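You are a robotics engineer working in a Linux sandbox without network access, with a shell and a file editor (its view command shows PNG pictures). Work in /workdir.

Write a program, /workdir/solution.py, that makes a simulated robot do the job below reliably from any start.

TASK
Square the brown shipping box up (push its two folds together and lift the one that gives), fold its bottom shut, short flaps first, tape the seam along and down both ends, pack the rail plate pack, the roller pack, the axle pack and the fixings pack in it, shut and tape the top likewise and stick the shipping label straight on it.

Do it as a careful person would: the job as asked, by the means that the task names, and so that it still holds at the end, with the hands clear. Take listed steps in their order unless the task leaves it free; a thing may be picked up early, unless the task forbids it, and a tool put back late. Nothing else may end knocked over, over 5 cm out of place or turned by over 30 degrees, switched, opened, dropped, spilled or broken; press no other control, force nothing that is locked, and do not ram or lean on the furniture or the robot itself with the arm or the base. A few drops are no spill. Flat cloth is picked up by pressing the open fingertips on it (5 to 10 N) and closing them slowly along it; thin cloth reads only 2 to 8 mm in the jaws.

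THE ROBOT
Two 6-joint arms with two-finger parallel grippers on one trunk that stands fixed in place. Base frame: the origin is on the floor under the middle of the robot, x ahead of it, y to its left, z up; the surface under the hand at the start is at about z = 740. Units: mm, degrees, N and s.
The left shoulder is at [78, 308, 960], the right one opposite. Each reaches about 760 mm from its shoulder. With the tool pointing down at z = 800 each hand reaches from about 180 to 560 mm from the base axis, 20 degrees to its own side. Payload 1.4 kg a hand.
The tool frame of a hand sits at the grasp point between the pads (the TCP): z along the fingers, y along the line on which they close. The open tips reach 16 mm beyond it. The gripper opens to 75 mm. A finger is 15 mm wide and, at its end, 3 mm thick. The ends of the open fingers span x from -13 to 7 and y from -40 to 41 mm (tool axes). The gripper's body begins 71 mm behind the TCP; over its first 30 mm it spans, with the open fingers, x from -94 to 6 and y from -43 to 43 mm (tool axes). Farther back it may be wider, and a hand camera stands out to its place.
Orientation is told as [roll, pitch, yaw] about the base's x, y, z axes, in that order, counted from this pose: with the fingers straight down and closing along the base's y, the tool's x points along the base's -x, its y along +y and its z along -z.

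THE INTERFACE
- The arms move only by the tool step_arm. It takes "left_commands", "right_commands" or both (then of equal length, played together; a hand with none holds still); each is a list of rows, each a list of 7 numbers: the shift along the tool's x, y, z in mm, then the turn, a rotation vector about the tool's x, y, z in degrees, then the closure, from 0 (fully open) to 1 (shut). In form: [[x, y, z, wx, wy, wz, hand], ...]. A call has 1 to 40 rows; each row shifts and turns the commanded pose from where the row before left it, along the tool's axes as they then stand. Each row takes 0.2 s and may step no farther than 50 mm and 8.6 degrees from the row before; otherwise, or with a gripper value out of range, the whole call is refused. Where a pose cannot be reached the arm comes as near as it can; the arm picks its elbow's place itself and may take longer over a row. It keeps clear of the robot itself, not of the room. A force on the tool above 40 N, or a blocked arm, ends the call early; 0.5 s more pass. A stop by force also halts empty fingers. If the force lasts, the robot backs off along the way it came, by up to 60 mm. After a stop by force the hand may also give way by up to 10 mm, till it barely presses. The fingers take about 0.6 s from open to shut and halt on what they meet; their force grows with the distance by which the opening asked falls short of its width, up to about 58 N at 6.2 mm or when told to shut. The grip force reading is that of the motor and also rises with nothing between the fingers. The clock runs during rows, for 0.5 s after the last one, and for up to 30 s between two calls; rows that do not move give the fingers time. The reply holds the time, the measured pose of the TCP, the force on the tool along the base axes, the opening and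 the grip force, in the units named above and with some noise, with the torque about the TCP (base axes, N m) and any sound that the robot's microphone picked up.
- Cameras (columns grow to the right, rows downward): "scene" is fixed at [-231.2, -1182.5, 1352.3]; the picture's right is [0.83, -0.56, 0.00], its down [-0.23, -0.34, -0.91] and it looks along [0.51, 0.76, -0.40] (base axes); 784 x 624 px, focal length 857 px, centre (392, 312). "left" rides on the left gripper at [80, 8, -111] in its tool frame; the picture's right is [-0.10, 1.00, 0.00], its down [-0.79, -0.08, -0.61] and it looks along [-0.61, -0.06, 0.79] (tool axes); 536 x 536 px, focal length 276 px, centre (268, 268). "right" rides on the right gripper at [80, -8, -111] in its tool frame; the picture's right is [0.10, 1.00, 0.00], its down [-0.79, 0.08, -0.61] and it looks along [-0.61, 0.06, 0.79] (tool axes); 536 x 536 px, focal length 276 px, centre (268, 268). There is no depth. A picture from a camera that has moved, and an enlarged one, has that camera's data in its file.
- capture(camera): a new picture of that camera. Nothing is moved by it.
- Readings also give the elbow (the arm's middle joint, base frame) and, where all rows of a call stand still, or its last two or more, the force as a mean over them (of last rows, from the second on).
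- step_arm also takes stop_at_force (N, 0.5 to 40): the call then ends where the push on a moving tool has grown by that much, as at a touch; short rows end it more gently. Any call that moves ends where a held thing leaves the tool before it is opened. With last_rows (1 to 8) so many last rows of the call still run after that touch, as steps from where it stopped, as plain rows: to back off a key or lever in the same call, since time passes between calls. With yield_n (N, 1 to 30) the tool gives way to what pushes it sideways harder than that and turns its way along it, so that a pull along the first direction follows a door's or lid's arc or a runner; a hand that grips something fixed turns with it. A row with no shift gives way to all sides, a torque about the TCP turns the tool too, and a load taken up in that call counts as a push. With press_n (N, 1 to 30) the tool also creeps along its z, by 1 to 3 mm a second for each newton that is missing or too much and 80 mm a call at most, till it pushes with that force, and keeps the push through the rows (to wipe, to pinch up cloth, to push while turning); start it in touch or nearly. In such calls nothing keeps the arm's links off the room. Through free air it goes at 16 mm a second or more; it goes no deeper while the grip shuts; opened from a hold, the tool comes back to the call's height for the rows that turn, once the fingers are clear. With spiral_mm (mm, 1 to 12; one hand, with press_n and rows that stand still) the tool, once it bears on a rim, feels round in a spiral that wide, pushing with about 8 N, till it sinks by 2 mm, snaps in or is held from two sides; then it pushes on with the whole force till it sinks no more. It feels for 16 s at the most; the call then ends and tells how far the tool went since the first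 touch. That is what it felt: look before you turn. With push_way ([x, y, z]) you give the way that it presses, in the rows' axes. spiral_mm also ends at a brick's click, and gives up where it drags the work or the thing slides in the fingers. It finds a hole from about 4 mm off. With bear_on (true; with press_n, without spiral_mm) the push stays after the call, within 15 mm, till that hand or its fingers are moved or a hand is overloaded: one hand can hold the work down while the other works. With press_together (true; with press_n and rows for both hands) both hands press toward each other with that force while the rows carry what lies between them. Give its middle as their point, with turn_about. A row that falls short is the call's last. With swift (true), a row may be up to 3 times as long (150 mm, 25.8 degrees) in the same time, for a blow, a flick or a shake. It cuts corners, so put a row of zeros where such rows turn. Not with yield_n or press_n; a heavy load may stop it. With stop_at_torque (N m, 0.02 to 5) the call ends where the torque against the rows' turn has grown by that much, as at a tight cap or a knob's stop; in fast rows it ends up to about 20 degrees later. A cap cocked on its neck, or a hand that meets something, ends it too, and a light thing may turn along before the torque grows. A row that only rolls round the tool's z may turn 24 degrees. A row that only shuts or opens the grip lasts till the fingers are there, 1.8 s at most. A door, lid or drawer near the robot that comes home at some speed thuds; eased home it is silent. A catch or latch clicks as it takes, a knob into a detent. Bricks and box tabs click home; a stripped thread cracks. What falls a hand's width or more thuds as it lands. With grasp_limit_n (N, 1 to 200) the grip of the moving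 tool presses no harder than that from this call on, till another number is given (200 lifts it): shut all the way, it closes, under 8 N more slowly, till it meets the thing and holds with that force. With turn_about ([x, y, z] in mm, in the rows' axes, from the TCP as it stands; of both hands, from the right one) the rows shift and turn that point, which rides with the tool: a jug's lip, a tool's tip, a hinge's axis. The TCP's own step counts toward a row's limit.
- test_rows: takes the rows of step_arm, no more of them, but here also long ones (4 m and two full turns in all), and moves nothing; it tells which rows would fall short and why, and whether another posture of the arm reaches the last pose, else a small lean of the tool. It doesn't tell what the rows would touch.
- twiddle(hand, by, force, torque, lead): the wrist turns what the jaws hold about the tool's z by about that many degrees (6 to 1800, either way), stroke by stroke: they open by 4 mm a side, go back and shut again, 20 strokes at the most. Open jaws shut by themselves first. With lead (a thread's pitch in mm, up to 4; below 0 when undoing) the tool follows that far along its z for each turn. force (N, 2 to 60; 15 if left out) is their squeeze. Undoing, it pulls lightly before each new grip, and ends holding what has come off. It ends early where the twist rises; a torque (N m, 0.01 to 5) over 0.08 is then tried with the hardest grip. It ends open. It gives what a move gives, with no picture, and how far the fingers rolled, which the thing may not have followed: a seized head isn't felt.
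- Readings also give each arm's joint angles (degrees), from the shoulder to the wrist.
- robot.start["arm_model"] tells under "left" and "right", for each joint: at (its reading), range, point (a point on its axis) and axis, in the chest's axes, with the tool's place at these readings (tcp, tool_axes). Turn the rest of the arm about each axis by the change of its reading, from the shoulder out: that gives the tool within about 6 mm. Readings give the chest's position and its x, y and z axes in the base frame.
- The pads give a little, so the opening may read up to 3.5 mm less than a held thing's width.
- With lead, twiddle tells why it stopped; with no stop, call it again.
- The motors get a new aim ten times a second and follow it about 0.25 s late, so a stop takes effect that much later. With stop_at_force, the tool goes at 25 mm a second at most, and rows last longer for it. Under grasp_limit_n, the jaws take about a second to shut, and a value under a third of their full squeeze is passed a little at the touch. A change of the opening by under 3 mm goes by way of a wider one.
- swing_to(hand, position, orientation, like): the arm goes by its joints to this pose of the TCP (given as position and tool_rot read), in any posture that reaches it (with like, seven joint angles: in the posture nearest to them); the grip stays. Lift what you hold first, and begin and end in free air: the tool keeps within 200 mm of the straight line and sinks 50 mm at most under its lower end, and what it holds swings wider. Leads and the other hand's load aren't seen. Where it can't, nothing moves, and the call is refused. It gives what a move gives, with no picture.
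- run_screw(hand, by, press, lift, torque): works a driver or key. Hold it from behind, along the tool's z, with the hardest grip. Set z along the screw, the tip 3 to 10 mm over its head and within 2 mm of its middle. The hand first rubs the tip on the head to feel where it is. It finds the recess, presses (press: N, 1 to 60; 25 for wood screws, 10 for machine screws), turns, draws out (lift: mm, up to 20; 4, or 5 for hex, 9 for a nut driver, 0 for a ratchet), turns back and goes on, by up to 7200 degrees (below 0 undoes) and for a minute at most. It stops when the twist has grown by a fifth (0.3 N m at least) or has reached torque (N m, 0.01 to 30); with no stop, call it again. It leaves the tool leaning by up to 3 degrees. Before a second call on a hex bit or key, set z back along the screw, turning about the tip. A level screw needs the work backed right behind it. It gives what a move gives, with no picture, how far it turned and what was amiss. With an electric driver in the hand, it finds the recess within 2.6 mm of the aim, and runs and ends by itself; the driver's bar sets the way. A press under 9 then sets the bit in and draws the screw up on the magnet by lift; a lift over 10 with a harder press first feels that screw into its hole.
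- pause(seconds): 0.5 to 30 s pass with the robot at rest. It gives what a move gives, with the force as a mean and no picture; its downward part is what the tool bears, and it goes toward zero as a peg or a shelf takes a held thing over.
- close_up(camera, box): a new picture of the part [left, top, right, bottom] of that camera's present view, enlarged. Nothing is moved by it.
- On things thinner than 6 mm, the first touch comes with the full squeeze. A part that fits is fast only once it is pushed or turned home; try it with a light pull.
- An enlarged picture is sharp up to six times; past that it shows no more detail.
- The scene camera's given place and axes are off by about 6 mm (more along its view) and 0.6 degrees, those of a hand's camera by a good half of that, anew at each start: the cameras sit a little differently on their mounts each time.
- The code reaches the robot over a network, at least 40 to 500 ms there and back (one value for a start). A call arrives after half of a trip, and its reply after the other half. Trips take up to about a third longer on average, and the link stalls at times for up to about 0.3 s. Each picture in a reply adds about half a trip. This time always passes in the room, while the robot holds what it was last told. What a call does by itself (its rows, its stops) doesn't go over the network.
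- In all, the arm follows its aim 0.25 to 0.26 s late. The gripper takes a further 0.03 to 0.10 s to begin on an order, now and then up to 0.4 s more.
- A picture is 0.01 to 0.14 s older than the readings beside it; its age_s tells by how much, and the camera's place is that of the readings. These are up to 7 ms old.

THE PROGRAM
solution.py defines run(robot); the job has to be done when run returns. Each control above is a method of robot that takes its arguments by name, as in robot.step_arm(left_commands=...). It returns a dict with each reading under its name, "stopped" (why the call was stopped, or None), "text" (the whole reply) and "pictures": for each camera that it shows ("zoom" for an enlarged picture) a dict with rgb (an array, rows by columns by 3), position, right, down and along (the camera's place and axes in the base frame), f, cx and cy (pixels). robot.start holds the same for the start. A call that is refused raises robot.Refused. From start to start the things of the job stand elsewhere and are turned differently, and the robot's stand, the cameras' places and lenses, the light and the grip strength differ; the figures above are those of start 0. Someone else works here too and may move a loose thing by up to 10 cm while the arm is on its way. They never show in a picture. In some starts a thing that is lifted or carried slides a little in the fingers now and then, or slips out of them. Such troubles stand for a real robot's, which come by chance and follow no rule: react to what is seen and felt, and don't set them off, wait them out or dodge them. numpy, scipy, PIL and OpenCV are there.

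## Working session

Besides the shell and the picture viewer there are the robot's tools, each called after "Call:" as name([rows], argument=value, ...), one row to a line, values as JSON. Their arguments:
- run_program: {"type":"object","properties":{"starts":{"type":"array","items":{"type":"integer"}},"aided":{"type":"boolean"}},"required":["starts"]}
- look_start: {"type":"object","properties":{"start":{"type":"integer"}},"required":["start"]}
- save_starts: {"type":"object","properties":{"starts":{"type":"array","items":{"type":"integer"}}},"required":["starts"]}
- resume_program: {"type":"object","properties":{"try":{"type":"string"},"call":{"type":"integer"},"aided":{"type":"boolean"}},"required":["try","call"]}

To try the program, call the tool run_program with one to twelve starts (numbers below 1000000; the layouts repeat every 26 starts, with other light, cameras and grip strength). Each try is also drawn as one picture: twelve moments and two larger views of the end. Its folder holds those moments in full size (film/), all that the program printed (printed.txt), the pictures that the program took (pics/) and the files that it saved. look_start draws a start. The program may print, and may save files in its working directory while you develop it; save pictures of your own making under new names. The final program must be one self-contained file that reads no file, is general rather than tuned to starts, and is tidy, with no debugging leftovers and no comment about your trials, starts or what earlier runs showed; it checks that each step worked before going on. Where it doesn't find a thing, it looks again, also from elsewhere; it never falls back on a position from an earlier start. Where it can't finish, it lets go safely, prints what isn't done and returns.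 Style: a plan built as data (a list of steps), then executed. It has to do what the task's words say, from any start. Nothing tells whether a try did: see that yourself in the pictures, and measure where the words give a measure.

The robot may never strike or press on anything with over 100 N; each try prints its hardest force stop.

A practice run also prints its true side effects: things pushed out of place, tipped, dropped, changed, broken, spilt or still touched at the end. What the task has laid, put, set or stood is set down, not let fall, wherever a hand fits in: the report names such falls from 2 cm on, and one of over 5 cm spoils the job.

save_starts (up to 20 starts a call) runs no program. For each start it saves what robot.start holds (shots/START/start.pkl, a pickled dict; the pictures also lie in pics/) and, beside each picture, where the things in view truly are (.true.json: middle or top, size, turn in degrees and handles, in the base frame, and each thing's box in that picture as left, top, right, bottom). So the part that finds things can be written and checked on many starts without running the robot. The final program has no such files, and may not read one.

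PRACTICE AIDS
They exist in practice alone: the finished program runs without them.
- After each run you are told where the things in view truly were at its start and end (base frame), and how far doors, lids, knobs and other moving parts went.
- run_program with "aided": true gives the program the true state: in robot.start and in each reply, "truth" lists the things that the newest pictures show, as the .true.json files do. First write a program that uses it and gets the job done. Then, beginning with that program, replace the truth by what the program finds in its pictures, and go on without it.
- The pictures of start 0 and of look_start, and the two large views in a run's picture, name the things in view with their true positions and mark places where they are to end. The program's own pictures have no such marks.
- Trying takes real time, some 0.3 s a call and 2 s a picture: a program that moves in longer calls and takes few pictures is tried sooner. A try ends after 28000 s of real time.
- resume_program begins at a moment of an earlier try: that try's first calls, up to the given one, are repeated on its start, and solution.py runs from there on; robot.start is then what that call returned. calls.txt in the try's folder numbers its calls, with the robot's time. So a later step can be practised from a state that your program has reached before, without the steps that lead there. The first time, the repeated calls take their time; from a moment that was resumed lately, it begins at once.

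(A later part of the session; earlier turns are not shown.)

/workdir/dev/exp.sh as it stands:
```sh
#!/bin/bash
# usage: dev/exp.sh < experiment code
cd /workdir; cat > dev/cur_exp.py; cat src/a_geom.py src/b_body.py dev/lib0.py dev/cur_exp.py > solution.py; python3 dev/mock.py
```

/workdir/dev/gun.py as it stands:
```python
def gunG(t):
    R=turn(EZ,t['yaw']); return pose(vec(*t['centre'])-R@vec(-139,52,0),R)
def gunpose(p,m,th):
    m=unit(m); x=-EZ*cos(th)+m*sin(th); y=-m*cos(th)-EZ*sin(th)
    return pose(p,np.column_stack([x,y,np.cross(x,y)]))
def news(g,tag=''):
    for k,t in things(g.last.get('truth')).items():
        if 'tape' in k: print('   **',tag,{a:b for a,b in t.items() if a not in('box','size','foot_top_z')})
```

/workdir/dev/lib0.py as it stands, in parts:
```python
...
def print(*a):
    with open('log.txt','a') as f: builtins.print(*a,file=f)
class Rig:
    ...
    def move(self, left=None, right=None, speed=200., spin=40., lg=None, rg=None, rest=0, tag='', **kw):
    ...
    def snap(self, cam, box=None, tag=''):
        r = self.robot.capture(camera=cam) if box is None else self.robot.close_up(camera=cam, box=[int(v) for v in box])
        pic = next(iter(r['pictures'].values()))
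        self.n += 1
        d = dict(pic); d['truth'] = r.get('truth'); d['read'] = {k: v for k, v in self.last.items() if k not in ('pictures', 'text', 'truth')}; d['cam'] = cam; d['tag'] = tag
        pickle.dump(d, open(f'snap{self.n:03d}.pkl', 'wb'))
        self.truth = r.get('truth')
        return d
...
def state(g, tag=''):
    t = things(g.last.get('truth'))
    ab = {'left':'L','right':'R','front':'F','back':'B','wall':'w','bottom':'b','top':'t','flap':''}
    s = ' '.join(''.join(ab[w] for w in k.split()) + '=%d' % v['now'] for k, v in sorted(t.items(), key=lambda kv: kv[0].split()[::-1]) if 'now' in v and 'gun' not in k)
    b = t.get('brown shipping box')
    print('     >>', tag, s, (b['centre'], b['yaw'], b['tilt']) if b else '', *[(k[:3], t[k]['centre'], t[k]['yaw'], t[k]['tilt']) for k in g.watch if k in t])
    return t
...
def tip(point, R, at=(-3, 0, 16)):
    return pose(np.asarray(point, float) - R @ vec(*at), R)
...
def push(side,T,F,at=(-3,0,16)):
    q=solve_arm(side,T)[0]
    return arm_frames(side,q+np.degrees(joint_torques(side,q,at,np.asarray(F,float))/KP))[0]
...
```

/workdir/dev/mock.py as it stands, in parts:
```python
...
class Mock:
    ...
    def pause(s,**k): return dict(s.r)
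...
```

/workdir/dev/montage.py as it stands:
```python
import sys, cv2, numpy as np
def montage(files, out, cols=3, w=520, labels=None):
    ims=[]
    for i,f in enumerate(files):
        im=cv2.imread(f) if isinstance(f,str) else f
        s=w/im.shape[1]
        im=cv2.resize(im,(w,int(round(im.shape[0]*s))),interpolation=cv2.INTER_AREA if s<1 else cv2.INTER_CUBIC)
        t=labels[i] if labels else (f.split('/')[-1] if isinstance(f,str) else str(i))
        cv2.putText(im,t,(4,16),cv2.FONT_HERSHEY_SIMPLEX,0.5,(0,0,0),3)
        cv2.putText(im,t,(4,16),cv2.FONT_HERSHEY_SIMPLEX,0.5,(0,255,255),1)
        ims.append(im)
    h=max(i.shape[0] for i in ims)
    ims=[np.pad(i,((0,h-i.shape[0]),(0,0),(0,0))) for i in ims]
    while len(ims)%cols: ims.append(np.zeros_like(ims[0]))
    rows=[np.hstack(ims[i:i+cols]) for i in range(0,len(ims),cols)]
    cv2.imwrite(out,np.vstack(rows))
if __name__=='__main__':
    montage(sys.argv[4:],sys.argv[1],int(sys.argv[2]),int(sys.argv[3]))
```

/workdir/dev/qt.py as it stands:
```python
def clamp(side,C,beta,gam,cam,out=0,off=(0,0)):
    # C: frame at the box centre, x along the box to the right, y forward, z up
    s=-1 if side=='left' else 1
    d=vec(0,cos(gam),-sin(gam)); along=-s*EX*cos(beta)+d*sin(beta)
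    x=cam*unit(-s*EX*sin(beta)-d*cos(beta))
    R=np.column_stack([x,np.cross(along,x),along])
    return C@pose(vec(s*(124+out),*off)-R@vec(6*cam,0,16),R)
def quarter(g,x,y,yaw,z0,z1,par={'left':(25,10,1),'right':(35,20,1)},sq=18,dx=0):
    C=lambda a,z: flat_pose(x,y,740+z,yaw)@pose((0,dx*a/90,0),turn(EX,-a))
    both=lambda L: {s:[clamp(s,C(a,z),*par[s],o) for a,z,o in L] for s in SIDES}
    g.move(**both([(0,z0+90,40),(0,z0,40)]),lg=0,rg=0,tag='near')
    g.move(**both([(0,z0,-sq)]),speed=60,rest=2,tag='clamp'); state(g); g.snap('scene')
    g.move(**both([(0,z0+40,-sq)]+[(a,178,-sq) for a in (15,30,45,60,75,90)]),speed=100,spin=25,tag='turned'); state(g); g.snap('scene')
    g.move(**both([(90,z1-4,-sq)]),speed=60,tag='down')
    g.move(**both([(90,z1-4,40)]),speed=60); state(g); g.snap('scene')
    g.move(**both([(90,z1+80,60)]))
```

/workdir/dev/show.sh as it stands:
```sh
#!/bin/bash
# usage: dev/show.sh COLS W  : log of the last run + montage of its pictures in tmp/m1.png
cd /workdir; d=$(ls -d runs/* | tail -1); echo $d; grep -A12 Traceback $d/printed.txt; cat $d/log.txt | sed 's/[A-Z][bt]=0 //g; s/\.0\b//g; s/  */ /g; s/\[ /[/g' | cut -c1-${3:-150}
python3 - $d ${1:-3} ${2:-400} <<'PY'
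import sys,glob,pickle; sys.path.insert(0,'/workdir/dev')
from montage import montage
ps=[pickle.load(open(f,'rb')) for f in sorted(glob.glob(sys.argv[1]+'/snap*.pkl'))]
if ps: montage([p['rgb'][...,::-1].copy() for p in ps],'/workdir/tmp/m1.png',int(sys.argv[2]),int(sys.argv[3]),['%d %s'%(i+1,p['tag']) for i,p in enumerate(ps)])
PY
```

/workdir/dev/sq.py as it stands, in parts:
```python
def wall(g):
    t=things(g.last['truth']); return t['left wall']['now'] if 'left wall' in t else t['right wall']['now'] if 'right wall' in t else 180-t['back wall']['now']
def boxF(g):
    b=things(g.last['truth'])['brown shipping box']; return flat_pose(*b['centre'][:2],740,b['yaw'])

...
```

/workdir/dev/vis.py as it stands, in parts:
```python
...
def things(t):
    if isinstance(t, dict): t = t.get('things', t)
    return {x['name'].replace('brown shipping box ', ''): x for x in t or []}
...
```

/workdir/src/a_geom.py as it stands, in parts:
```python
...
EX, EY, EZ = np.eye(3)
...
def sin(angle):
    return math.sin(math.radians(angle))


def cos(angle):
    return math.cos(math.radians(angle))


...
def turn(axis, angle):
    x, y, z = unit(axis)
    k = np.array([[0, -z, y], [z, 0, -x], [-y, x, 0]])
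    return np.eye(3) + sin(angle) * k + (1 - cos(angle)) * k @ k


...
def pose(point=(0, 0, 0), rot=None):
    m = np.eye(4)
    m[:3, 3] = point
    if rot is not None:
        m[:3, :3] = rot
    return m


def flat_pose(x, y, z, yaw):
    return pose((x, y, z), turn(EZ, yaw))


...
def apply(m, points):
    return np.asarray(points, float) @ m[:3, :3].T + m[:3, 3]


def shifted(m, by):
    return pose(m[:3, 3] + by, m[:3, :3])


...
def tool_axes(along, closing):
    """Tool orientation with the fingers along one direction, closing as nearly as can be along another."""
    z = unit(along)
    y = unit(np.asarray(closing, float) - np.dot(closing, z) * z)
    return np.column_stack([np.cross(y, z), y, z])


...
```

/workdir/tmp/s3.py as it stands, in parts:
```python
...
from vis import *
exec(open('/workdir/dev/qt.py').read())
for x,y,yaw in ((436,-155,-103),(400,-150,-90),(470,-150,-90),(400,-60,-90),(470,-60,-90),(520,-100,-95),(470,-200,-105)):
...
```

Call:
resume_program(try="021_start2", call=16, aided=true)

```text
start 2: the program ran to its end; ended at 301 s after 31 calls; force stops 1, the hardest at 40 N; side effects: none; picture: runs/022_start2/film.png
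truly, at the start (base frame, mm): brown shipping box middle [428.0, -150.0, 742.0], turned -75.0 degrees; rail plate pack middle [421.0, 72.0, 754.0], turned 174.0 degrees; brown shipping box inside top [385.0, -162.0, 828.0], turned -75.0 degrees; roller pack middle [397.0, 161.0, 755.0], turned 19.0 degrees; axle pack middle [502.0, 164.0, 751.0], turned 88.0 degrees; fixings pack middle [419.0, 299.0, 757.0], turned 63.0 degrees; shipping label middle [655.0, 160.0, 815.0], turned -70.0 degrees; brown shipping box left bottom flap middle [332.0, -140.0, 749.0], turned to 0.0 degrees (shut 90.0, open 0.0); brown shipping box front bottom flap middle [338.0, -175.0, 742.0], turned to 0.0 degrees (shut 90.0, open 0.0); brown shipping box left wall middle [419.0, -116.0, 749.0], turned to 2.0 degrees (shut 90.0, open 0.0); brown shipping box left top flap middle [506.0, -93.0, 749.0], turned to 0.0 degrees (shut 90.0, open 0.0); brown shipping box front top flap middle [519.0, -126.0, 742.0], turned to 0.0 degrees (shut 90.0, open 0.0); brown shipping box back bottom flap middle [382.0, -339.0, 752.0], turned to 0.0 degrees (shut 90.0, open 0.0); brown shipping box back wall middle [473.0, -314.0, 752.0], turned to 178.0 degrees (shut 90.0, open 0.0); brown shipping box right bottom flap middle [395.0, -372.0, 745.0], turned to -0.0 degrees (shut 90.0, open 0.0); brown shipping box right wall middle [482.0, -348.0, 745.0], turned to 2.0 degrees (shut 90.0, open 0.0)
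truly, at the end (base frame, mm): brown shipping box middle [407.0, -120.0, 742.0], turned -93.0 degrees; rail plate pack middle [308.0, 291.0, 754.0], turned -122.0 degrees; brown shipping box inside top [362.0, -117.0, 828.0], turned -93.0 degrees; roller pack middle [397.0, 161.0, 755.0], turned 19.0 degrees; axle pack middle [502.0, 164.0, 751.0], turned 88.0 degrees; fixings pack middle [419.0, 299.0, 757.0], turned 63.0 degrees; shipping label middle [655.0, 160.0, 815.0], turned -70.0 degrees; brown shipping box left wall middle [411.0, -32.0, 822.0], turned to 66.1 degrees (shut 90.0, open 0.0); brown shipping box left bottom flap middle [321.0, -28.0, 822.0], turned to 0.1 degrees (shut 90.0, open 0.0); brown shipping box right top flap middle [489.0, -280.0, 821.0], turned to -0.0 degrees (shut 90.0, open 0.0); brown shipping box left top flap middle [501.0, -37.0, 822.0], turned to -0.0 degrees (shut 90.0, open 0.0); brown shipping box right wall middle [399.0, -275.0, 821.0], turned to 66.1 degrees (shut 90.0, open 0.0); brown shipping box front bottom flap middle [313.0, -115.0, 742.0], turned to 0.2 degrees (shut 90.0, open 0.0); red tape gun middle [512.0, -561.0, 769.0], turned -10.0 degrees; brown shipping box front top flap middle [500.0, -124.0, 743.0], turned to 1.0 degrees (shut 90.0, open 0.0); brown shipping box right bottom flap middle [309.0, -271.0, 821.0], turned to -0.0 degrees (shut 90.0, open 0.0)
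truly, parts that move: brown shipping box left bottom flap turns from 90 (shut) to 0 (open) degrees: 0 at the start, 0 to 0.1 on the way, 0.1 at the end; brown shipping box front bottom flap turns from 90 (shut) to 0 (open) degrees: 0 at the start, 0 to 0.2 on the way, 0.2 at the end; brown shipping box left wall turns from 90 (shut) to 0 (open) degrees: 2 at the start, 2 to 119.7 on the way, 66.1 at the end; brown shipping box left top flap turns from 90 (shut) to 0 (open) degrees: 0 at the start, 0 to 0 on the way, -0 at the end; brown shipping box front top flap turns from 90 (shut) to 0 (open) degrees: 0 at the start, 0 to 1.2 on the way, 1 at the end; brown shipping box back bottom flap turns from 90 (shut) to 0 (open) degrees: 0 at the start, 0 to 0 on the way, 0 at the end; brown shipping box back wall turns from 90 (shut) to 0 (open) degrees: 178 at the start, 60.3 to 178 on the way, 60.3 at the end; brown shipping box right bottom flap turns from 90 (shut) to 0 (open) degrees: -0 at the start, -0 to -0 on the way, -0 at the end
```

```bash
cd /workdir && dev/show.sh 2 500 420
```

```text
runs/022_start2
 STOPPED back stopped in row 9 (left hand): the force on the tool passed its limit at 40 N (the readings are from after the stop); the commanded pose is now the measured one
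36 back l at 388,16,769 err 0,0,0 F -1,1,-1 w0
36 back r at 484,-404,775 err 0,0,0 F 0,0,1 w0
41 r at 456,-268,905 err 8,-10,4 F 0,-2,1 w0
49 r at 454,-256,908 err 8,-10,5 F 0,-2,3 w0
50 r at 449,-241,909 err 6,-8,5 F 1,-2,2 w0
100 r at 440,-180,912 err 10,2,19 F -2,0,6 w0
120 r at 432,-180,893 err 8,-24,11 F 0,-5,4 w0
136 r at 431,-180,893 err 7,-23,11 F 0,-5,4 w0
152 r at 432,-179,892 err 8,-23,11 F 2,-4,4 w0
173 r at 433,-179,892 err 9,-23,11 F 0,-5,5 w0
235 r at 433,-179,891 err 9,-22,10 F 1,-4,3 w0
80:78 20:19.3 84:82.6 92:88.6 20:25.3 84:84.2 100:98.1 -30:98.4 20:40.9 110:110.6 -10:111 20:51.8 120:113.4 -5:113.6 20:57.4 120:113.9 -5:114.2 20:58.4 120:114.2 -10:114.6 20:59.1 120:114.9 -20:115.8 20:60.6 -30:60.6 120:118.5 -30:119.7 20:66.1 -30:66.1
```

```bash
cd /workdir
cat >> dev/sq.py <<'E'
def overbend(g,top=135,hold=25,lean=.2):
    F=boxF(g); Q=F[:3,:3]; a0=wall(g)
    P=lambda u,v,z: apply(F,(u,v,z))
    RL=Q@tool_axes((sin(42),0.15,-cos(42)),(-1,0,0))
    def R(a,o=0,dn=0):
        t=np.interp(a,[50,100],[20,0]); RR=Q@tool_axes((-sin(t),0,-cos(t)),(0,-1,0))
        return tip(P(124+o+170*cos(a),0,4+170*sin(a)-dn),RR,(-26,0,-4))
    g.move(left=[tip(P(-160,0,70),RL),tip(P(-140,0,30),RL),tip(P(-140,0,-4),RL)],right=[R(a0,60,-30),R(a0,25),R(a0,10)],lg=1,rg=.2,speed=100,tag='back')
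    g.move(right=[R(a,-12,np.interp(a,[70,100],[5,18])) for a in np.linspace(a0,100,8)],speed=80,tag='100'); state(g); g.snap('scene')
    g.move(left=[tip(P(-160,0,25),RL),tip(P(-270,0,90),RL)]); state(g)
    g.move(right=[R(a,-8,18) for a in np.linspace(100,top,6)],speed=80,tag='top'); state(g); g.snap('scene')
    g.last=g.robot.pause(seconds=hold); state(g)
    g.move(right=[R(a,0,0) for a in np.linspace(top,70,10)]+[R(70,30,-30)],speed=80); state(g); g.snap('scene')
E
( cat dev/sq.py dev/gun.py dev/qt.py; cat <<'E'
def run(robot):
    g=Rig(robot); g.move(right=shifted(g.aim['right'],(0,0,150)))
    overbend(g)
E
) | FROM=/workdir/runs/022_start2/last.pkl dev/exp.sh; tail -1 runs/022*/calls.txt
```

```text
reach ok
47 300.9 s capture
```

Call:
resume_program(try="022_start2", call=47, aided=true)

```text
start 2: the program ran to its end; ended at 344 s after 10 calls; force stops 1, the hardest at 40 N; side effects: none; picture: runs/023_start2/film.png
truly, at the start (base frame, mm): brown shipping box middle [428.0, -150.0, 742.0], turned -75.0 degrees; rail plate pack middle [421.0, 72.0, 754.0], turned 174.0 degrees; brown shipping box inside top [385.0, -162.0, 828.0], turned -75.0 degrees; roller pack middle [397.0, 161.0, 755.0], turned 19.0 degrees; axle pack middle [502.0, 164.0, 751.0], turned 88.0 degrees; fixings pack middle [419.0, 299.0, 757.0], turned 63.0 degrees; shipping label middle [655.0, 160.0, 815.0], turned -70.0 degrees; brown shipping box left bottom flap middle [332.0, -140.0, 749.0], turned to 0.0 degrees (shut 90.0, open 0.0); brown shipping box front bottom flap middle [338.0, -175.0, 742.0], turned to 0.0 degrees (shut 90.0, open 0.0); brown shipping box left wall middle [419.0, -116.0, 749.0], turned to 2.0 degrees (shut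 90.0, open 0.0); brown shipping box left top flap middle [506.0, -93.0, 749.0], turned to 0.0 degrees (shut 90.0, open 0.0); brown shipping box front top flap middle [519.0, -126.0, 742.0], turned to 0.0 degrees (shut 90.0, open 0.0); brown shipping box back bottom flap middle [382.0, -339.0, 752.0], turned to 0.0 degrees (shut 90.0, open 0.0); brown shipping box back wall middle [473.0, -314.0, 752.0], turned to 178.0 degrees (shut 90.0, open 0.0); brown shipping box right bottom flap middle [395.0, -372.0, 745.0], turned to -0.0 degrees (shut 90.0, open 0.0); brown shipping box right wall middle [482.0, -348.0, 745.0], turned to 2.0 degrees (shut 90.0, open 0.0)
truly, at the end (base frame, mm): brown shipping box middle [409.0, -73.0, 742.0], turned -98.0 degrees; rail plate pack middle [308.0, 291.0, 754.0], turned -122.0 degrees; brown shipping box inside top [365.0, -67.0, 828.0], turned -98.0 degrees; roller pack middle [397.0, 161.0, 755.0], turned 19.0 degrees; axle pack middle [502.0, 164.0, 751.0], turned 88.0 degrees; brown shipping box left wall middle [424.0, 35.0, 828.0], turned to 81.3 degrees (shut 90.0, open 0.0); brown shipping box left bottom flap middle [335.0, 47.0, 828.0], turned to 0.1 degrees (shut 90.0, open 0.0); brown shipping box left top flap middle [514.0, 23.0, 828.0], turned to -0.0 degrees (shut 90.0, open 0.0); brown shipping box right wall middle [391.0, -206.0, 827.0], turned to 81.3 degrees (shut 90.0, open 0.0); brown shipping box right top flap middle [480.0, -219.0, 827.0], turned to -0.0 degrees (shut 90.0, open 0.0); brown shipping box right bottom flap middle [302.0, -194.0, 827.0], turned to -0.0 degrees (shut 90.0, open 0.0); brown shipping box front bottom flap middle [317.0, -60.0, 742.0], turned to 0.2 degrees (shut 90.0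, open 0.0); brown shipping box back wall middle [406.0, -98.0, 914.0], turned to 98.7 degrees (shut 90.0, open 0.0); label feeder middle [679.0, 169.0, 777.0], turned -70.0 degrees; brown shipping box back top flap middle [499.0, -111.0, 913.0], turned to 0.0 degrees (shut 90.0, open 0.0); brown shipping box front top flap middle [502.0, -86.0, 742.0], turned to 1.0 degrees (shut 90.0, open 0.0)
truly, parts that move: brown shipping box left bottom flap turns from 90 (shut) to 0 (open) degrees: 0 at the start, 0 to 0.1 on the way, 0.1 at the end; brown shipping box front bottom flap turns from 90 (shut) to 0 (open) degrees: 0 at the start, 0 to 0.2 on the way, 0.2 at the end; brown shipping box left wall turns from 90 (shut) to 0 (open) degrees: 2 at the start, 2 to 128.5 on the way, 81.3 at the end; brown shipping box left top flap turns from 90 (shut) to 0 (open) degrees: 0 at the start, 0 to 0 on the way, -0 at the end; brown shipping box front top flap turns from 90 (shut) to 0 (open) degrees: 0 at the start, 0 to 1.2 on the way, 1 at the end; brown shipping box back bottom flap turns from 90 (shut) to 0 (open) degrees: 0 at the start, 0 to 0 on the way, 0 at the end; brown shipping box back wall turns from 90 (shut) to 0 (open) degrees: 178 at the start, 51.5 to 178 on the way, 98.7 at the end; brown shipping box right bottom flap turns from 90 (shut) to 0 (open) degrees: -0 at the start, -0 to -0 on the way, -0 at the end
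```

```bash
cd /workdir && dev/show.sh 3 450 420
```

```text
runs/023_start2
306 back l at 408,30,762 err -2,0,15 F -4,4,10 w0
306 back r at 394,-348,886 err -1,-1,-3 F 1,0,1 w60
308 100 r at 396,-233,889 err -5,-5,0 F 1,-1,1 w60
 >> Ft=1 Bw=78 Lw=102 Rw=102 ([410, -101, 742], -94, 0)
 >> Ft=1 Bw=78 Lw=101 Rw=101 ([410, -101, 742], -94, 0)
313 top r at 401,-147,843 err -5,-6,1 F -3,-4,0 w60
 >> Ft=1 Bw=51 Lw=128 Rw=128 ([409, -74, 742], -98, 0)
 >> Ft=1 Bw=51 Lw=128 Rw=128 ([409, -73, 742], -98, 0)
 >> Bw=98 Lw=81 Rw=81 ([409, -73, 742], -98, 0)
```

View /workdir/tmp/m1.png

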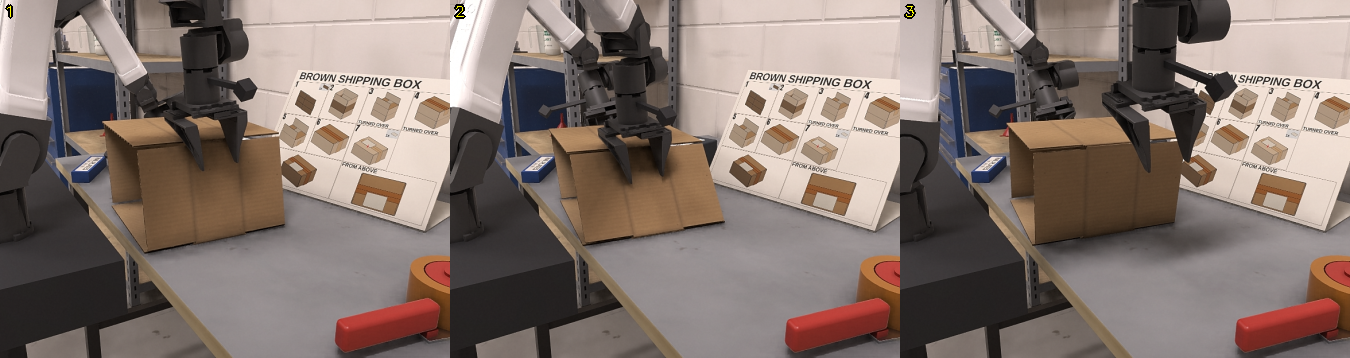

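```bash
cd /workdir
python3 - <<'E'
s=open('/workdir/dev/qt.py').read()
s=s.replace("sq=18,dx=0):","sq=18,dx=0,off=(0,0)):").replace("*par[s],o)","*par[s],o,off)").replace("(90,z1+80,60)","(90,z1+20,60)")
s+='''
def standC(g,sign=1):
    b=things(g.last['truth'])['brown shipping box']; a=wall(g)
    return flat_pose(*b['centre'],b['yaw'])@pose((85*cos(a),86*sign,0))
'''
open('/workdir/dev/qt.py','w').write(s)
E
( cat dev/sq.py dev/gun.py dev/qt.py; cat <<'E'
def run(robot):
    g=Rig(robot)
    quarter(g,407,-88,-98,89,135,par={'left':(30,25,1),'right':(35,20,1)},off=(0,15),sq=25)
    print(standC(g)[:3,3]); g.snap('left'); g.snap('right')
E
) | FROM=/workdir/runs/023_start2/last.pkl dev/exp.sh; tail -1 runs/023*/calls.txt
```

```text
reach ok
57 343.5 s capture
```

Call:
resume_program(try="023_start2", call=57, aided=true)

```text
start 2: the program ran to its end; ended at 360 s after 11 calls; force stops 0; side effects: none; picture: runs/024_start2/film.png
truly, at the start (base frame, mm): brown shipping box middle [428.0, -150.0, 742.0], turned -75.0 degrees; rail plate pack middle [421.0, 72.0, 754.0], turned 174.0 degrees; brown shipping box inside top [385.0, -162.0, 828.0], turned -75.0 degrees; roller pack middle [397.0, 161.0, 755.0], turned 19.0 degrees; axle pack middle [502.0, 164.0, 751.0], turned 88.0 degrees; fixings pack middle [419.0, 299.0, 757.0], turned 63.0 degrees; shipping label middle [655.0, 160.0, 815.0], turned -70.0 degrees; brown shipping box left bottom flap middle [332.0, -140.0, 749.0], turned to 0.0 degrees (shut 90.0, open 0.0); brown shipping box front bottom flap middle [338.0, -175.0, 742.0], turned to 0.0 degrees (shut 90.0, open 0.0); brown shipping box left wall middle [419.0, -116.0, 749.0], turned to 2.0 degrees (shut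 90.0, open 0.0); brown shipping box left top flap middle [506.0, -93.0, 749.0], turned to 0.0 degrees (shut 90.0, open 0.0); brown shipping box front top flap middle [519.0, -126.0, 742.0], turned to 0.0 degrees (shut 90.0, open 0.0); brown shipping box back bottom flap middle [382.0, -339.0, 752.0], turned to 0.0 degrees (shut 90.0, open 0.0); brown shipping box back wall middle [473.0, -314.0, 752.0], turned to 178.0 degrees (shut 90.0, open 0.0); brown shipping box right bottom flap middle [395.0, -372.0, 745.0], turned to -0.0 degrees (shut 90.0, open 0.0); brown shipping box right wall middle [482.0, -348.0, 745.0], turned to 2.0 degrees (shut 90.0, open 0.0)
truly, at the end (base frame, mm): brown shipping box middle [382.0, -97.0, 856.0], turned -128.0 degrees; rail plate pack middle [308.0, 291.0, 754.0], turned -122.0 degrees; roller pack middle [397.0, 161.0, 755.0], turned 19.0 degrees; axle pack middle [502.0, 164.0, 751.0], turned 88.0 degrees; fixings pack middle [419.0, 299.0, 757.0], turned 63.0 degrees; brown shipping box right wall middle [367.0, -238.0, 901.0], turned to 90.9 degrees (shut 90.0, open 0.0); brown shipping box right top flap middle [403.0, -267.0, 823.0], turned to -0.8 degrees (shut 90.0, open 0.0); brown shipping box right bottom flap middle [331.0, -210.0, 978.0], turned to -0.0 degrees (shut 90.0, open 0.0); brown shipping box left bottom flap middle [480.0, -17.0, 978.0], turned to 0.1 degrees (shut 90.0, open 0.0); brown shipping box left wall middle [516.0, -45.0, 900.0], turned to 90.9 degrees (shut 90.0, open 0.0); brown shipping box back wall middle [502.0, -186.0, 945.0], turned to 89.1 degrees (shut 90.0, open 0.0); brown shipping box back top flap middle [540.0, -216.0, 864.0], turned to 0.0 degrees (shut 90.0, open 0.0);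 brown shipping box front bottom flap middle [344.0, -68.0, 937.0], turned to 0.1 degrees (shut 90.0, open 0.0); brown shipping box front top flap middle [421.0, -128.0, 777.0], turned to 2.8 degrees (shut 90.0, open 0.0); brown shipping box back bottom flap middle [464.0, -157.0, 1025.0], turned to 0.0 degrees (shut 90.0, open 0.0); brown shipping box left top flap middle [553.0, -73.0, 823.0], turned to -0.0 degrees (shut 90.0, open 0.0)
truly, parts that move: brown shipping box left bottom flap turns from 90 (shut) to 0 (open) degrees: 0 at the start, 0 to 0.1 on the way, 0.1 at the end; brown shipping box front bottom flap turns from 90 (shut) to 0 (open) degrees: 0 at the start, 0 to 0.2 on the way, 0.1 at the end; brown shipping box left wall turns from 90 (shut) to 0 (open) degrees: 2 at the start, 2 to 128.5 on the way, 90.9 at the end; brown shipping box left top flap turns from 90 (shut) to 0 (open) degrees: 0 at the start, 0 to 0 on the way, -0 at the end; brown shipping box front top flap turns from 90 (shut) to 0 (open) degrees: 0 at the start, 0 to 5 on the way, 2.8 at the end; brown shipping box back bottom flap turns from 90 (shut) to 0 (open) degrees: 0 at the start, 0 to 0 on the way, 0 at the end; brown shipping box back wall turns from 90 (shut) to 0 (open) degrees: 178 at the start, 51.5 to 178 on the way, 89.1 at the end; brown shipping box right bottom flap turns from 90 (shut) to 0 (open) degrees: -0 at the start, -0 to -0 on the way, -0 at the end
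```

```bash
cd /workdir && dev/show.sh 3 450 420
```

```text
runs/024_start2
348 near l at 429,92,848 err -1,1,2 F -3,1,1 w75
348 near r at 378,-265,849 err 0,2,4 F -1,0,3 w75
351 clamp l at 448,48,849 err 28,20,4 F 3,7,0 w75
351 clamp r at 390,-212,843 err 3,-10,-2 F -1,-10,6 w74
 >> Ft=1 Bw=83 Lw=97 Rw=97 ([432, -102, 742], -111, 0)
356 turned l at 438,26,923 err -1,2,3 F 0,1,0 w75
356 turned r at 410,-205,931 err 3,0,9 F -1,1,0 w75
 >> Ft=4 Bw=54 Lw=125 Rw=125 ([381, -101, 858], -130, 62)
357 down l at 439,24,878 err 0,0,4 F 0,0,0 w75
357 down r at 411,-204,887 err 4,1,12 F 0,0,1 w75
 >> Ft=3 Bw=80 Lw=99 Rw=99 ([382, -97, 856], -128, 60)
[449.7 -148.8 856. ]
```

View /workdir/tmp/m1.png

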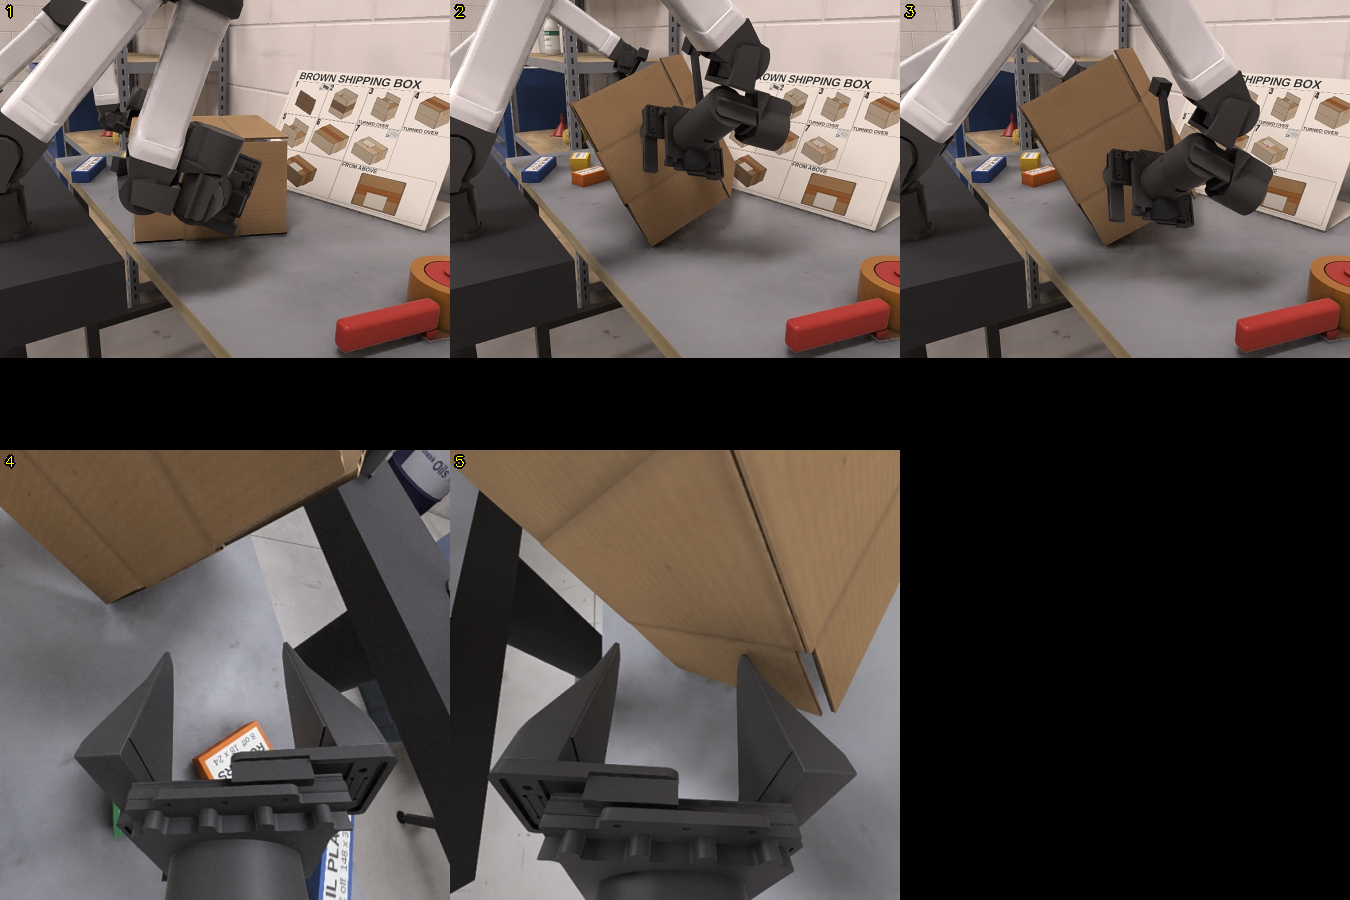

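```bash
cd /workdir && python3 - <<'E'
s=open('/workdir/dev/qt.py').read()
i=s.index('def quarter'); j=s.index('def standC')
s=s[:i]+'''def quarter(g,x,y,yaw,z0,z1,par=(30,20,1),f=4.5,dx=0,top=178):
    C=lambda a,z: flat_pose(x,y,740+z,yaw)@pose((0,dx*a/90,0),turn(EX,-a)); Q=turn(EZ,yaw)
    RL=Q@tool_axes((cos(38),.2,-sin(38)),(-1,0,0))
    def both(L): return dict(left=[push('left',tip(apply(C(a,z),(-124-o,0,0)),RL),Q@(n,0,0)) for a,z,o,n in L],right=[push('right',clamp('right',C(a,z),*par,o),Q@(-n,0,0)) for a,z,o,n in L])
    g.move(**both([(0,z0+90,40,0),(0,z0,40,0)]),lg=1,rg=0,tag='near')
    g.move(**both([(0,z0,0,0),(0,z0,0,f)]),speed=60,rest=2,tag='clamp'); state(g); g.snap('scene')
    g.move(**both([(0,z0+40,0,f)]+[(a,top,0,f) for a in (15,30,45,60,75,90)]),speed=100,spin=25,tag='turned'); state(g); g.snap('scene')
    g.move(**both([(90,z1-4,0,f)]),speed=60,tag='down')
    g.move(**both([(90,z1-4,0,0),(90,z1-4,50,0)]),speed=60); state(g); g.snap('scene')
'''+s[j:]
open('/workdir/dev/qt.py','w').write(s)
E
( cat dev/sq.py dev/gun.py dev/qt.py; cat <<'E'
def run(robot):
    g=Rig(robot)
    quarter(g,407,-86,-98,89,135)
    print(standC(g)[:3,3])
E
) | FROM=/workdir/runs/023_start2/last.pkl dev/exp.sh
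```

```text
reach ok
```

Call:
resume_program(try="023_start2", call=57, aided=true)

```text
start 2: the program ran to its end; ended at 359 s after 8 calls; force stops 0; side effects: none; picture: runs/025_start2/film.png
truly, at the start (base frame, mm): brown shipping box middle [428.0, -150.0, 742.0], turned -75.0 degrees; rail plate pack middle [421.0, 72.0, 754.0], turned 174.0 degrees; brown shipping box inside top [385.0, -162.0, 828.0], turned -75.0 degrees; roller pack middle [397.0, 161.0, 755.0], turned 19.0 degrees; axle pack middle [502.0, 164.0, 751.0], turned 88.0 degrees; fixings pack middle [419.0, 299.0, 757.0], turned 63.0 degrees; shipping label middle [655.0, 160.0, 815.0], turned -70.0 degrees; brown shipping box left bottom flap middle [332.0, -140.0, 749.0], turned to 0.0 degrees (shut 90.0, open 0.0); brown shipping box front bottom flap middle [338.0, -175.0, 742.0], turned to 0.0 degrees (shut 90.0, open 0.0); brown shipping box left wall middle [419.0, -116.0, 749.0], turned to 2.0 degrees (shut 90.0, open 0.0); brown shipping box left top flap middle [506.0, -93.0, 749.0], turned to 0.0 degrees (shut 90.0, open 0.0); brown shipping box front top flap middle [519.0, -126.0, 742.0], turned to 0.0 degrees (shut 90.0, open 0.0); brown shipping box back bottom flap middle [382.0, -339.0, 752.0], turned to 0.0 degrees (shut 90.0, open 0.0); brown shipping box back wall middle [473.0, -314.0, 752.0], turned to 178.0 degrees (shut 90.0, open 0.0); brown shipping box right bottom flap middle [395.0, -372.0, 745.0], turned to -0.0 degrees (shut 90.0, open 0.0); brown shipping box right wall middle [482.0, -348.0, 745.0], turned to 2.0 degrees (shut 90.0, open 0.0)
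truly, at the end (base frame, mm): brown shipping box middle [368.0, -80.0, 742.0], turned -99.0 degrees; rail plate pack middle [308.0, 291.0, 754.0], turned -122.0 degrees; roller pack middle [397.0, 161.0, 755.0], turned 19.0 degrees; axle pack middle [502.0, 164.0, 751.0], turned 88.0 degrees; fixings pack middle [419.0, 299.0, 757.0], turned 63.0 degrees; shipping label middle [655.0, 160.0, 815.0], turned -70.0 degrees; brown shipping box right wall middle [347.0, -213.0, 827.0], turned to 81.4 degrees (shut 90.0, open 0.0); brown shipping box left wall middle [384.0, 28.0, 828.0], turned to 81.4 degrees (shut 90.0, open 0.0); brown shipping box right top flap middle [436.0, -226.0, 827.0], turned to 0.5 degrees (shut 90.0, open 0.0); brown shipping box left top flap middle [473.0, 15.0, 828.0], turned to -0.2 degrees (shut 90.0, open 0.0); brown shipping box right bottom flap middle [259.0, -200.0, 827.0], turned to -0.0 degrees (shut 90.0, open 0.0); brown shipping box left bottom flap middle [295.0, 41.0, 828.0], turned to 0.1 degrees (shut 90.0, open 0.0); brown shipping box back wall middle [364.0, -105.0, 914.0], turned to 98.6 degrees (shut 90.0, open 0.0); brown shipping box back top flap middle [457.0, -119.0, 914.0], turned to 0.1 degrees (shut 90.0, open 0.0); brown shipping box back bottom flap middle [271.0, -91.0, 913.0], turned to 0.3 degrees (shut 90.0, open 0.0); brown shipping box front top flap middle [460.0, -94.0, 743.0], turned to 1.1 degrees (shut 90.0, open 0.0)
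truly, parts that move: brown shipping box left bottom flap turns from 90 (shut) to 0 (open) degrees: 0 at the start, 0 to 0.1 on the way, 0.1 at the end; brown shipping box front bottom flap turns from 90 (shut) to 0 (open) degrees: 0 at the start, 0 to 0.2 on the way, 0.1 at the end; brown shipping box left wall turns from 90 (shut) to 0 (open) degrees: 2 at the start, 2 to 91.5 on the way, 81.4 at the end; brown shipping box left top flap turns from 90 (shut) to 0 (open) degrees: 0 at the start, -0.2 to 0 on the way, -0.2 at the end; brown shipping box front top flap turns from 90 (shut) to 0 (open) degrees: 0 at the start, 0 to 6.5 on the way, 1.1 at the end; brown shipping box back bottom flap turns from 90 (shut) to 0 (open) degrees: 0 at the start, 0 to 0.3 on the way, 0.3 at the end; brown shipping box back wall turns from 90 (shut) to 0 (open) degrees: 178 at the start, 88.5 to 178 on the way, 98.6 at the end; brown shipping box right bottom flap turns from 90 (shut) to 0 (open) degrees: -0 at the start, -0 to -0 on the way, -0 at the end
```

```bash
cd /workdir && dev/show.sh 3 400 420
```

```text
runs/025_start2
348 near l at 427,90,841 err 1,1,3 F -1,0,0 w0
348 near r at 381,-264,834 err 2,1,4 F -1,0,3 w75
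351 clamp l at 419,45,844 err 5,9,-1 F 1,2,0 w0
351 clamp r at 383,-220,834 err 4,-3,3 F -1,-3,-1 w75
 >> Ft=1 Bw=90 Lw=89 Rw=89 ([406, -88, 742], -99, 0)
356 turned l at 415,45,925 err 3,8,-10 F 0,3,-1 w0
356 turned r at 392,-222,932 err 4,-3,8 F -1,-1,0 w75
 >> Bw=89 Lw=91 Rw=91 ([336, -81, 833], -99, 45)
357 down l at 421,44,894 err 8,7,7 F 2,3,2 w0
357 down r at 394,-222,892 err 7,-4,15 F -2,-2,2 w75
 >> Ft=1 Bw=98 Lw=81 Rw=81 ([368, -80, 742], -99, 0)
[451. -106. 742.]
```

View /workdir/tmp/m1.png

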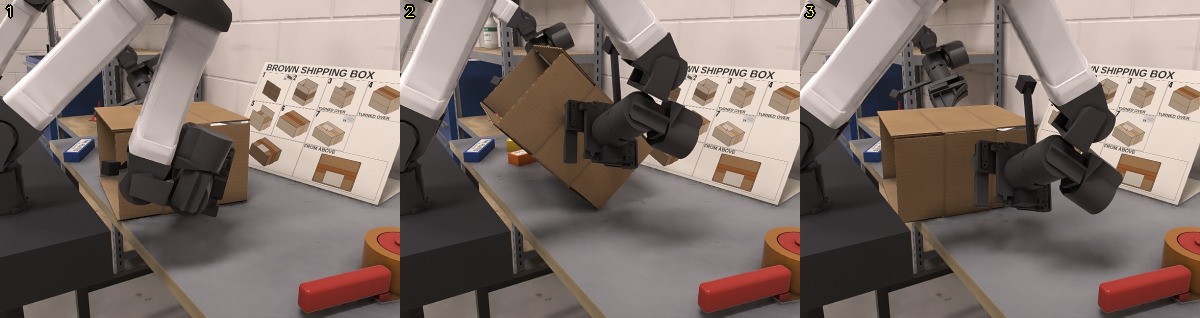

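```bash
cd /workdir && python3 - <<'E'
s=open('/workdir/dev/qt.py').read()
s=s.replace("""    g.move(**both([(0,z0+40,0,f)]+[(a,top,0,f) for a in (15,30,45,60,75,90)]),speed=100,spin=25,tag='turned'); state(g); g.snap('scene')
""","""    for A in ((0,),(15,30),(45,60),(75,90)):
        g.move(**both([(a,top,0,f) for a in A]),speed=100,spin=25,tag='turned'); state(g)
    g.snap('scene')
""")
open('/workdir/dev/qt.py','w').write(s)
E
( cat dev/sq.py dev/gun.py dev/qt.py; cat <<'E'
def run(robot):
    g=Rig(robot)
    quarter(g,405,-86,-98,84,130,f=8,top=195,par=(30,12,1))
    print(standC(g)[:3,3])
E
) | FROM=/workdir/runs/023_start2/last.pkl dev/exp.sh
```

```text
  !! unreachable clamp right 3 9 -7.916440510853121 [-18.   56.7 146.6 -95.9  69.7  84. ]
  !! unreachable turned right 0 6 -4.220907978041794 [-16.2  51.3 149.  -92.2  72.3  84. ]
```

Call:
resume_program(try="023_start2", call=57, aided=true)

```text
start 2: the program ran to its end; ended at 362 s after 11 calls; force stops 0; side effects: none; picture: runs/026_start2/film.png
truly, at the start (base frame, mm): brown shipping box middle [428.0, -150.0, 742.0], turned -75.0 degrees; rail plate pack middle [421.0, 72.0, 754.0], turned 174.0 degrees; brown shipping box inside top [385.0, -162.0, 828.0], turned -75.0 degrees; roller pack middle [397.0, 161.0, 755.0], turned 19.0 degrees; axle pack middle [502.0, 164.0, 751.0], turned 88.0 degrees; fixings pack middle [419.0, 299.0, 757.0], turned 63.0 degrees; shipping label middle [655.0, 160.0, 815.0], turned -70.0 degrees; brown shipping box left bottom flap middle [332.0, -140.0, 749.0], turned to 0.0 degrees (shut 90.0, open 0.0); brown shipping box front bottom flap middle [338.0, -175.0, 742.0], turned to 0.0 degrees (shut 90.0, open 0.0); brown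 shipping box left wall middle [419.0, -116.0, 749.0], turned to 2.0 degrees (shut 90.0, open 0.0); brown shipping box left top flap middle [506.0, -93.0, 749.0], turned to 0.0 degrees (shut 90.0, open 0.0); brown shipping box front top flap middle [519.0, -126.0, 742.0], turned to 0.0 degrees (shut 90.0, open 0.0); brown shipping box back bottom flap middle [382.0, -339.0, 752.0], turned to 0.0 degrees (shut 90.0, open 0.0); brown shipping box back wall middle [473.0, -314.0, 752.0], turned to 178.0 degrees (shut 90.0, open 0.0); brown shipping box right bottom flap middle [395.0, -372.0, 745.0], turned to -0.0 degrees (shut 90.0, open 0.0); brown shipping box right wall middle [482.0, -348.0, 745.0], turned to 2.0 degrees (shut 90.0, open 0.0)
truly, at the end (base frame, mm): brown shipping box middle [409.0, -73.0, 742.0], turned -98.0 degrees; rail plate pack middle [308.0, 291.0, 754.0], turned -122.0 degrees; roller pack middle [397.0, 161.0, 755.0], turned 19.0 degrees; axle pack middle [502.0, 164.0, 751.0], turned 88.0 degrees; fixings pack middle [419.0, 299.0, 757.0], turned 63.0 degrees; shipping label middle [655.0, 160.0, 815.0], turned -70.0 degrees; brown shipping box left wall middle [424.0, 35.0, 828.0], turned to 81.3 degrees (shut 90.0, open 0.0); brown shipping box right wall middle [391.0, -206.0, 827.0], turned to 81.3 degrees (shut 90.0, open 0.0); brown shipping box left bottom flap middle [335.0, 47.0, 828.0], turned to 0.1 degrees (shut 90.0, open 0.0); brown shipping box left top flap middle [514.0, 23.0, 828.0], turned to -0.0 degrees (shut 90.0, open 0.0); brown shipping box right bottom flap middle [302.0, -194.0, 827.0], turned to -0.0 degrees (shut 90.0, open 0.0); brown shipping box right top flap middle [480.0, -219.0, 827.0], turned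 to -0.0 degrees (shut 90.0, open 0.0); brown shipping box back wall middle [406.0, -98.0, 914.0], turned to 98.7 degrees (shut 90.0, open 0.0); brown shipping box back bottom flap middle [313.0, -85.0, 913.0], turned to 0.0 degrees (shut 90.0, open 0.0); brown shipping box back top flap middle [499.0, -111.0, 913.0], turned to 0.0 degrees (shut 90.0, open 0.0); brown shipping box front bottom flap middle [317.0, -60.0, 742.0], turned to 0.2 degrees (shut 90.0, open 0.0)
truly, parts that move: brown shipping box left bottom flap turns from 90 (shut) to 0 (open) degrees: 0 at the start, 0 to 0.1 on the way, 0.1 at the end; brown shipping box front bottom flap turns from 90 (shut) to 0 (open) degrees: 0 at the start, 0 to 0.2 on the way, 0.2 at the end; brown shipping box left wall turns from 90 (shut) to 0 (open) degrees: 2 at the start, 2 to 81.3 on the way, 81.3 at the end; brown shipping box left top flap turns from 90 (shut) to 0 (open) degrees: 0 at the start, 0 to 0 on the way, -0 at the end; brown shipping box front top flap turns from 90 (shut) to 0 (open) degrees: 0 at the start, 0 to 1 on the way, 1 at the end; brown shipping box back bottom flap turns from 90 (shut) to 0 (open) degrees: 0 at the start, 0 to 0 on the way, 0 at the end; brown shipping box back wall turns from 90 (shut) to 0 (open) degrees: 178 at the start, 98.7 to 178 on the way, 98.7 at the end; brown shipping box right bottom flap turns from 90 (shut) to 0 (open) degrees: -0 at the start, -0 to -0 on the way, -0 at the end
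```

```bash
cd /workdir && dev/show.sh 3 400 420
```

```text
runs/026_start2
348 near l at 426,90,837 err 2,1,4 F -1,0,0 w0
348 near r at 378,-263,826 err 1,1,2 F 0,0,3 w75
 !! unreachable clamp right 3 9 -7.916440510853121 [-18. 56.7 146.6 -95.9 69.7 84. ]
 TEXT ['right hand out of reach, approached as far as the arm can: row 3 (row 3: joint 4 at its end (1 is at the shoulder); short by 11 mm and 1 degrees)']
349 clamp l at 420,60,837 err 14,33,-10 F 1,-1,0 w0
349 clamp r at 376,-243,819 err 5,-31,-6 F 1,-4,1 w75
 >> Ft=1 Bw=98 Lw=81 Rw=81 ([409, -73, 742], -98, 0)
 !! unreachable turned right 0 6 -4.220907978041794 [-16.2 51.3 149. -92.2 72.3 84. ]
351 turned l at 417,50,941 err 12,23,-16 F 0,0,-1 w0
351 turned r at 382,-245,938 err 10,-33,2 F 1,0,-1 w75
 >> Bw=98 Lw=81 Rw=81 ([409, -73, 742], -98, 0)
354 turned l at 417,50,941 err 12,23,-16 F 0,0,0 w0
354 turned r at 384,-245,945 err 9,-33,4 F 0,0,-2 w75
 >> Bw=98 Lw=81 Rw=81 ([409, -73, 742], -98, 0)
356 turned l at 417,50,941 err 12,23,-16 F 0,0,-1 w0
356 turned r at 388,-245,949 err 9,-32,5 F -1,0,-1 w75
 >> Bw=98 Lw=81 Rw=81 ([409, -73, 742], -98, 0)
357 turned l at 417,50,941 err 12,23,-16 F 0,0,-1 w0
357 turned r at 394,-246,950 err 9,-33,5 F 0,0,0 w75
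 >> Bw=98 Lw=81 Rw=81 ([409, -73, 742], -98, 0)
359 down l at 418,55,879 err 13,28,-9 F -1,0,1 w0
359 down r at 396,-247,881 err 12,-34,6 F 0,1,1 w75
362 l at 431,129,865 err 6,30,-10 F 2,0,0 w0
362 r at 386,-308,874 err 7,-33,5 F 0,1,0 w75
 >> Ft=1 Bw=98 Lw=81 Rw=81 ([409, -73, 742], -98, 0)
[492.4 -97.7 742. ]
```

```bash
cd /workdir; for p in 30,22,1 25,22,1 20,25,1; do sed "s/par=([0-9,]*)/par=($p)/" dev/cur_exp.py > tmp/e.py; echo $p; FROM=/workdir/runs/023_start2/last.pkl dev/exp.sh < tmp/e.py | tee tmp/o.txt; grep -q "reach ok" tmp/o.txt && break; done
```

```text
30,22,1
reach ok
```

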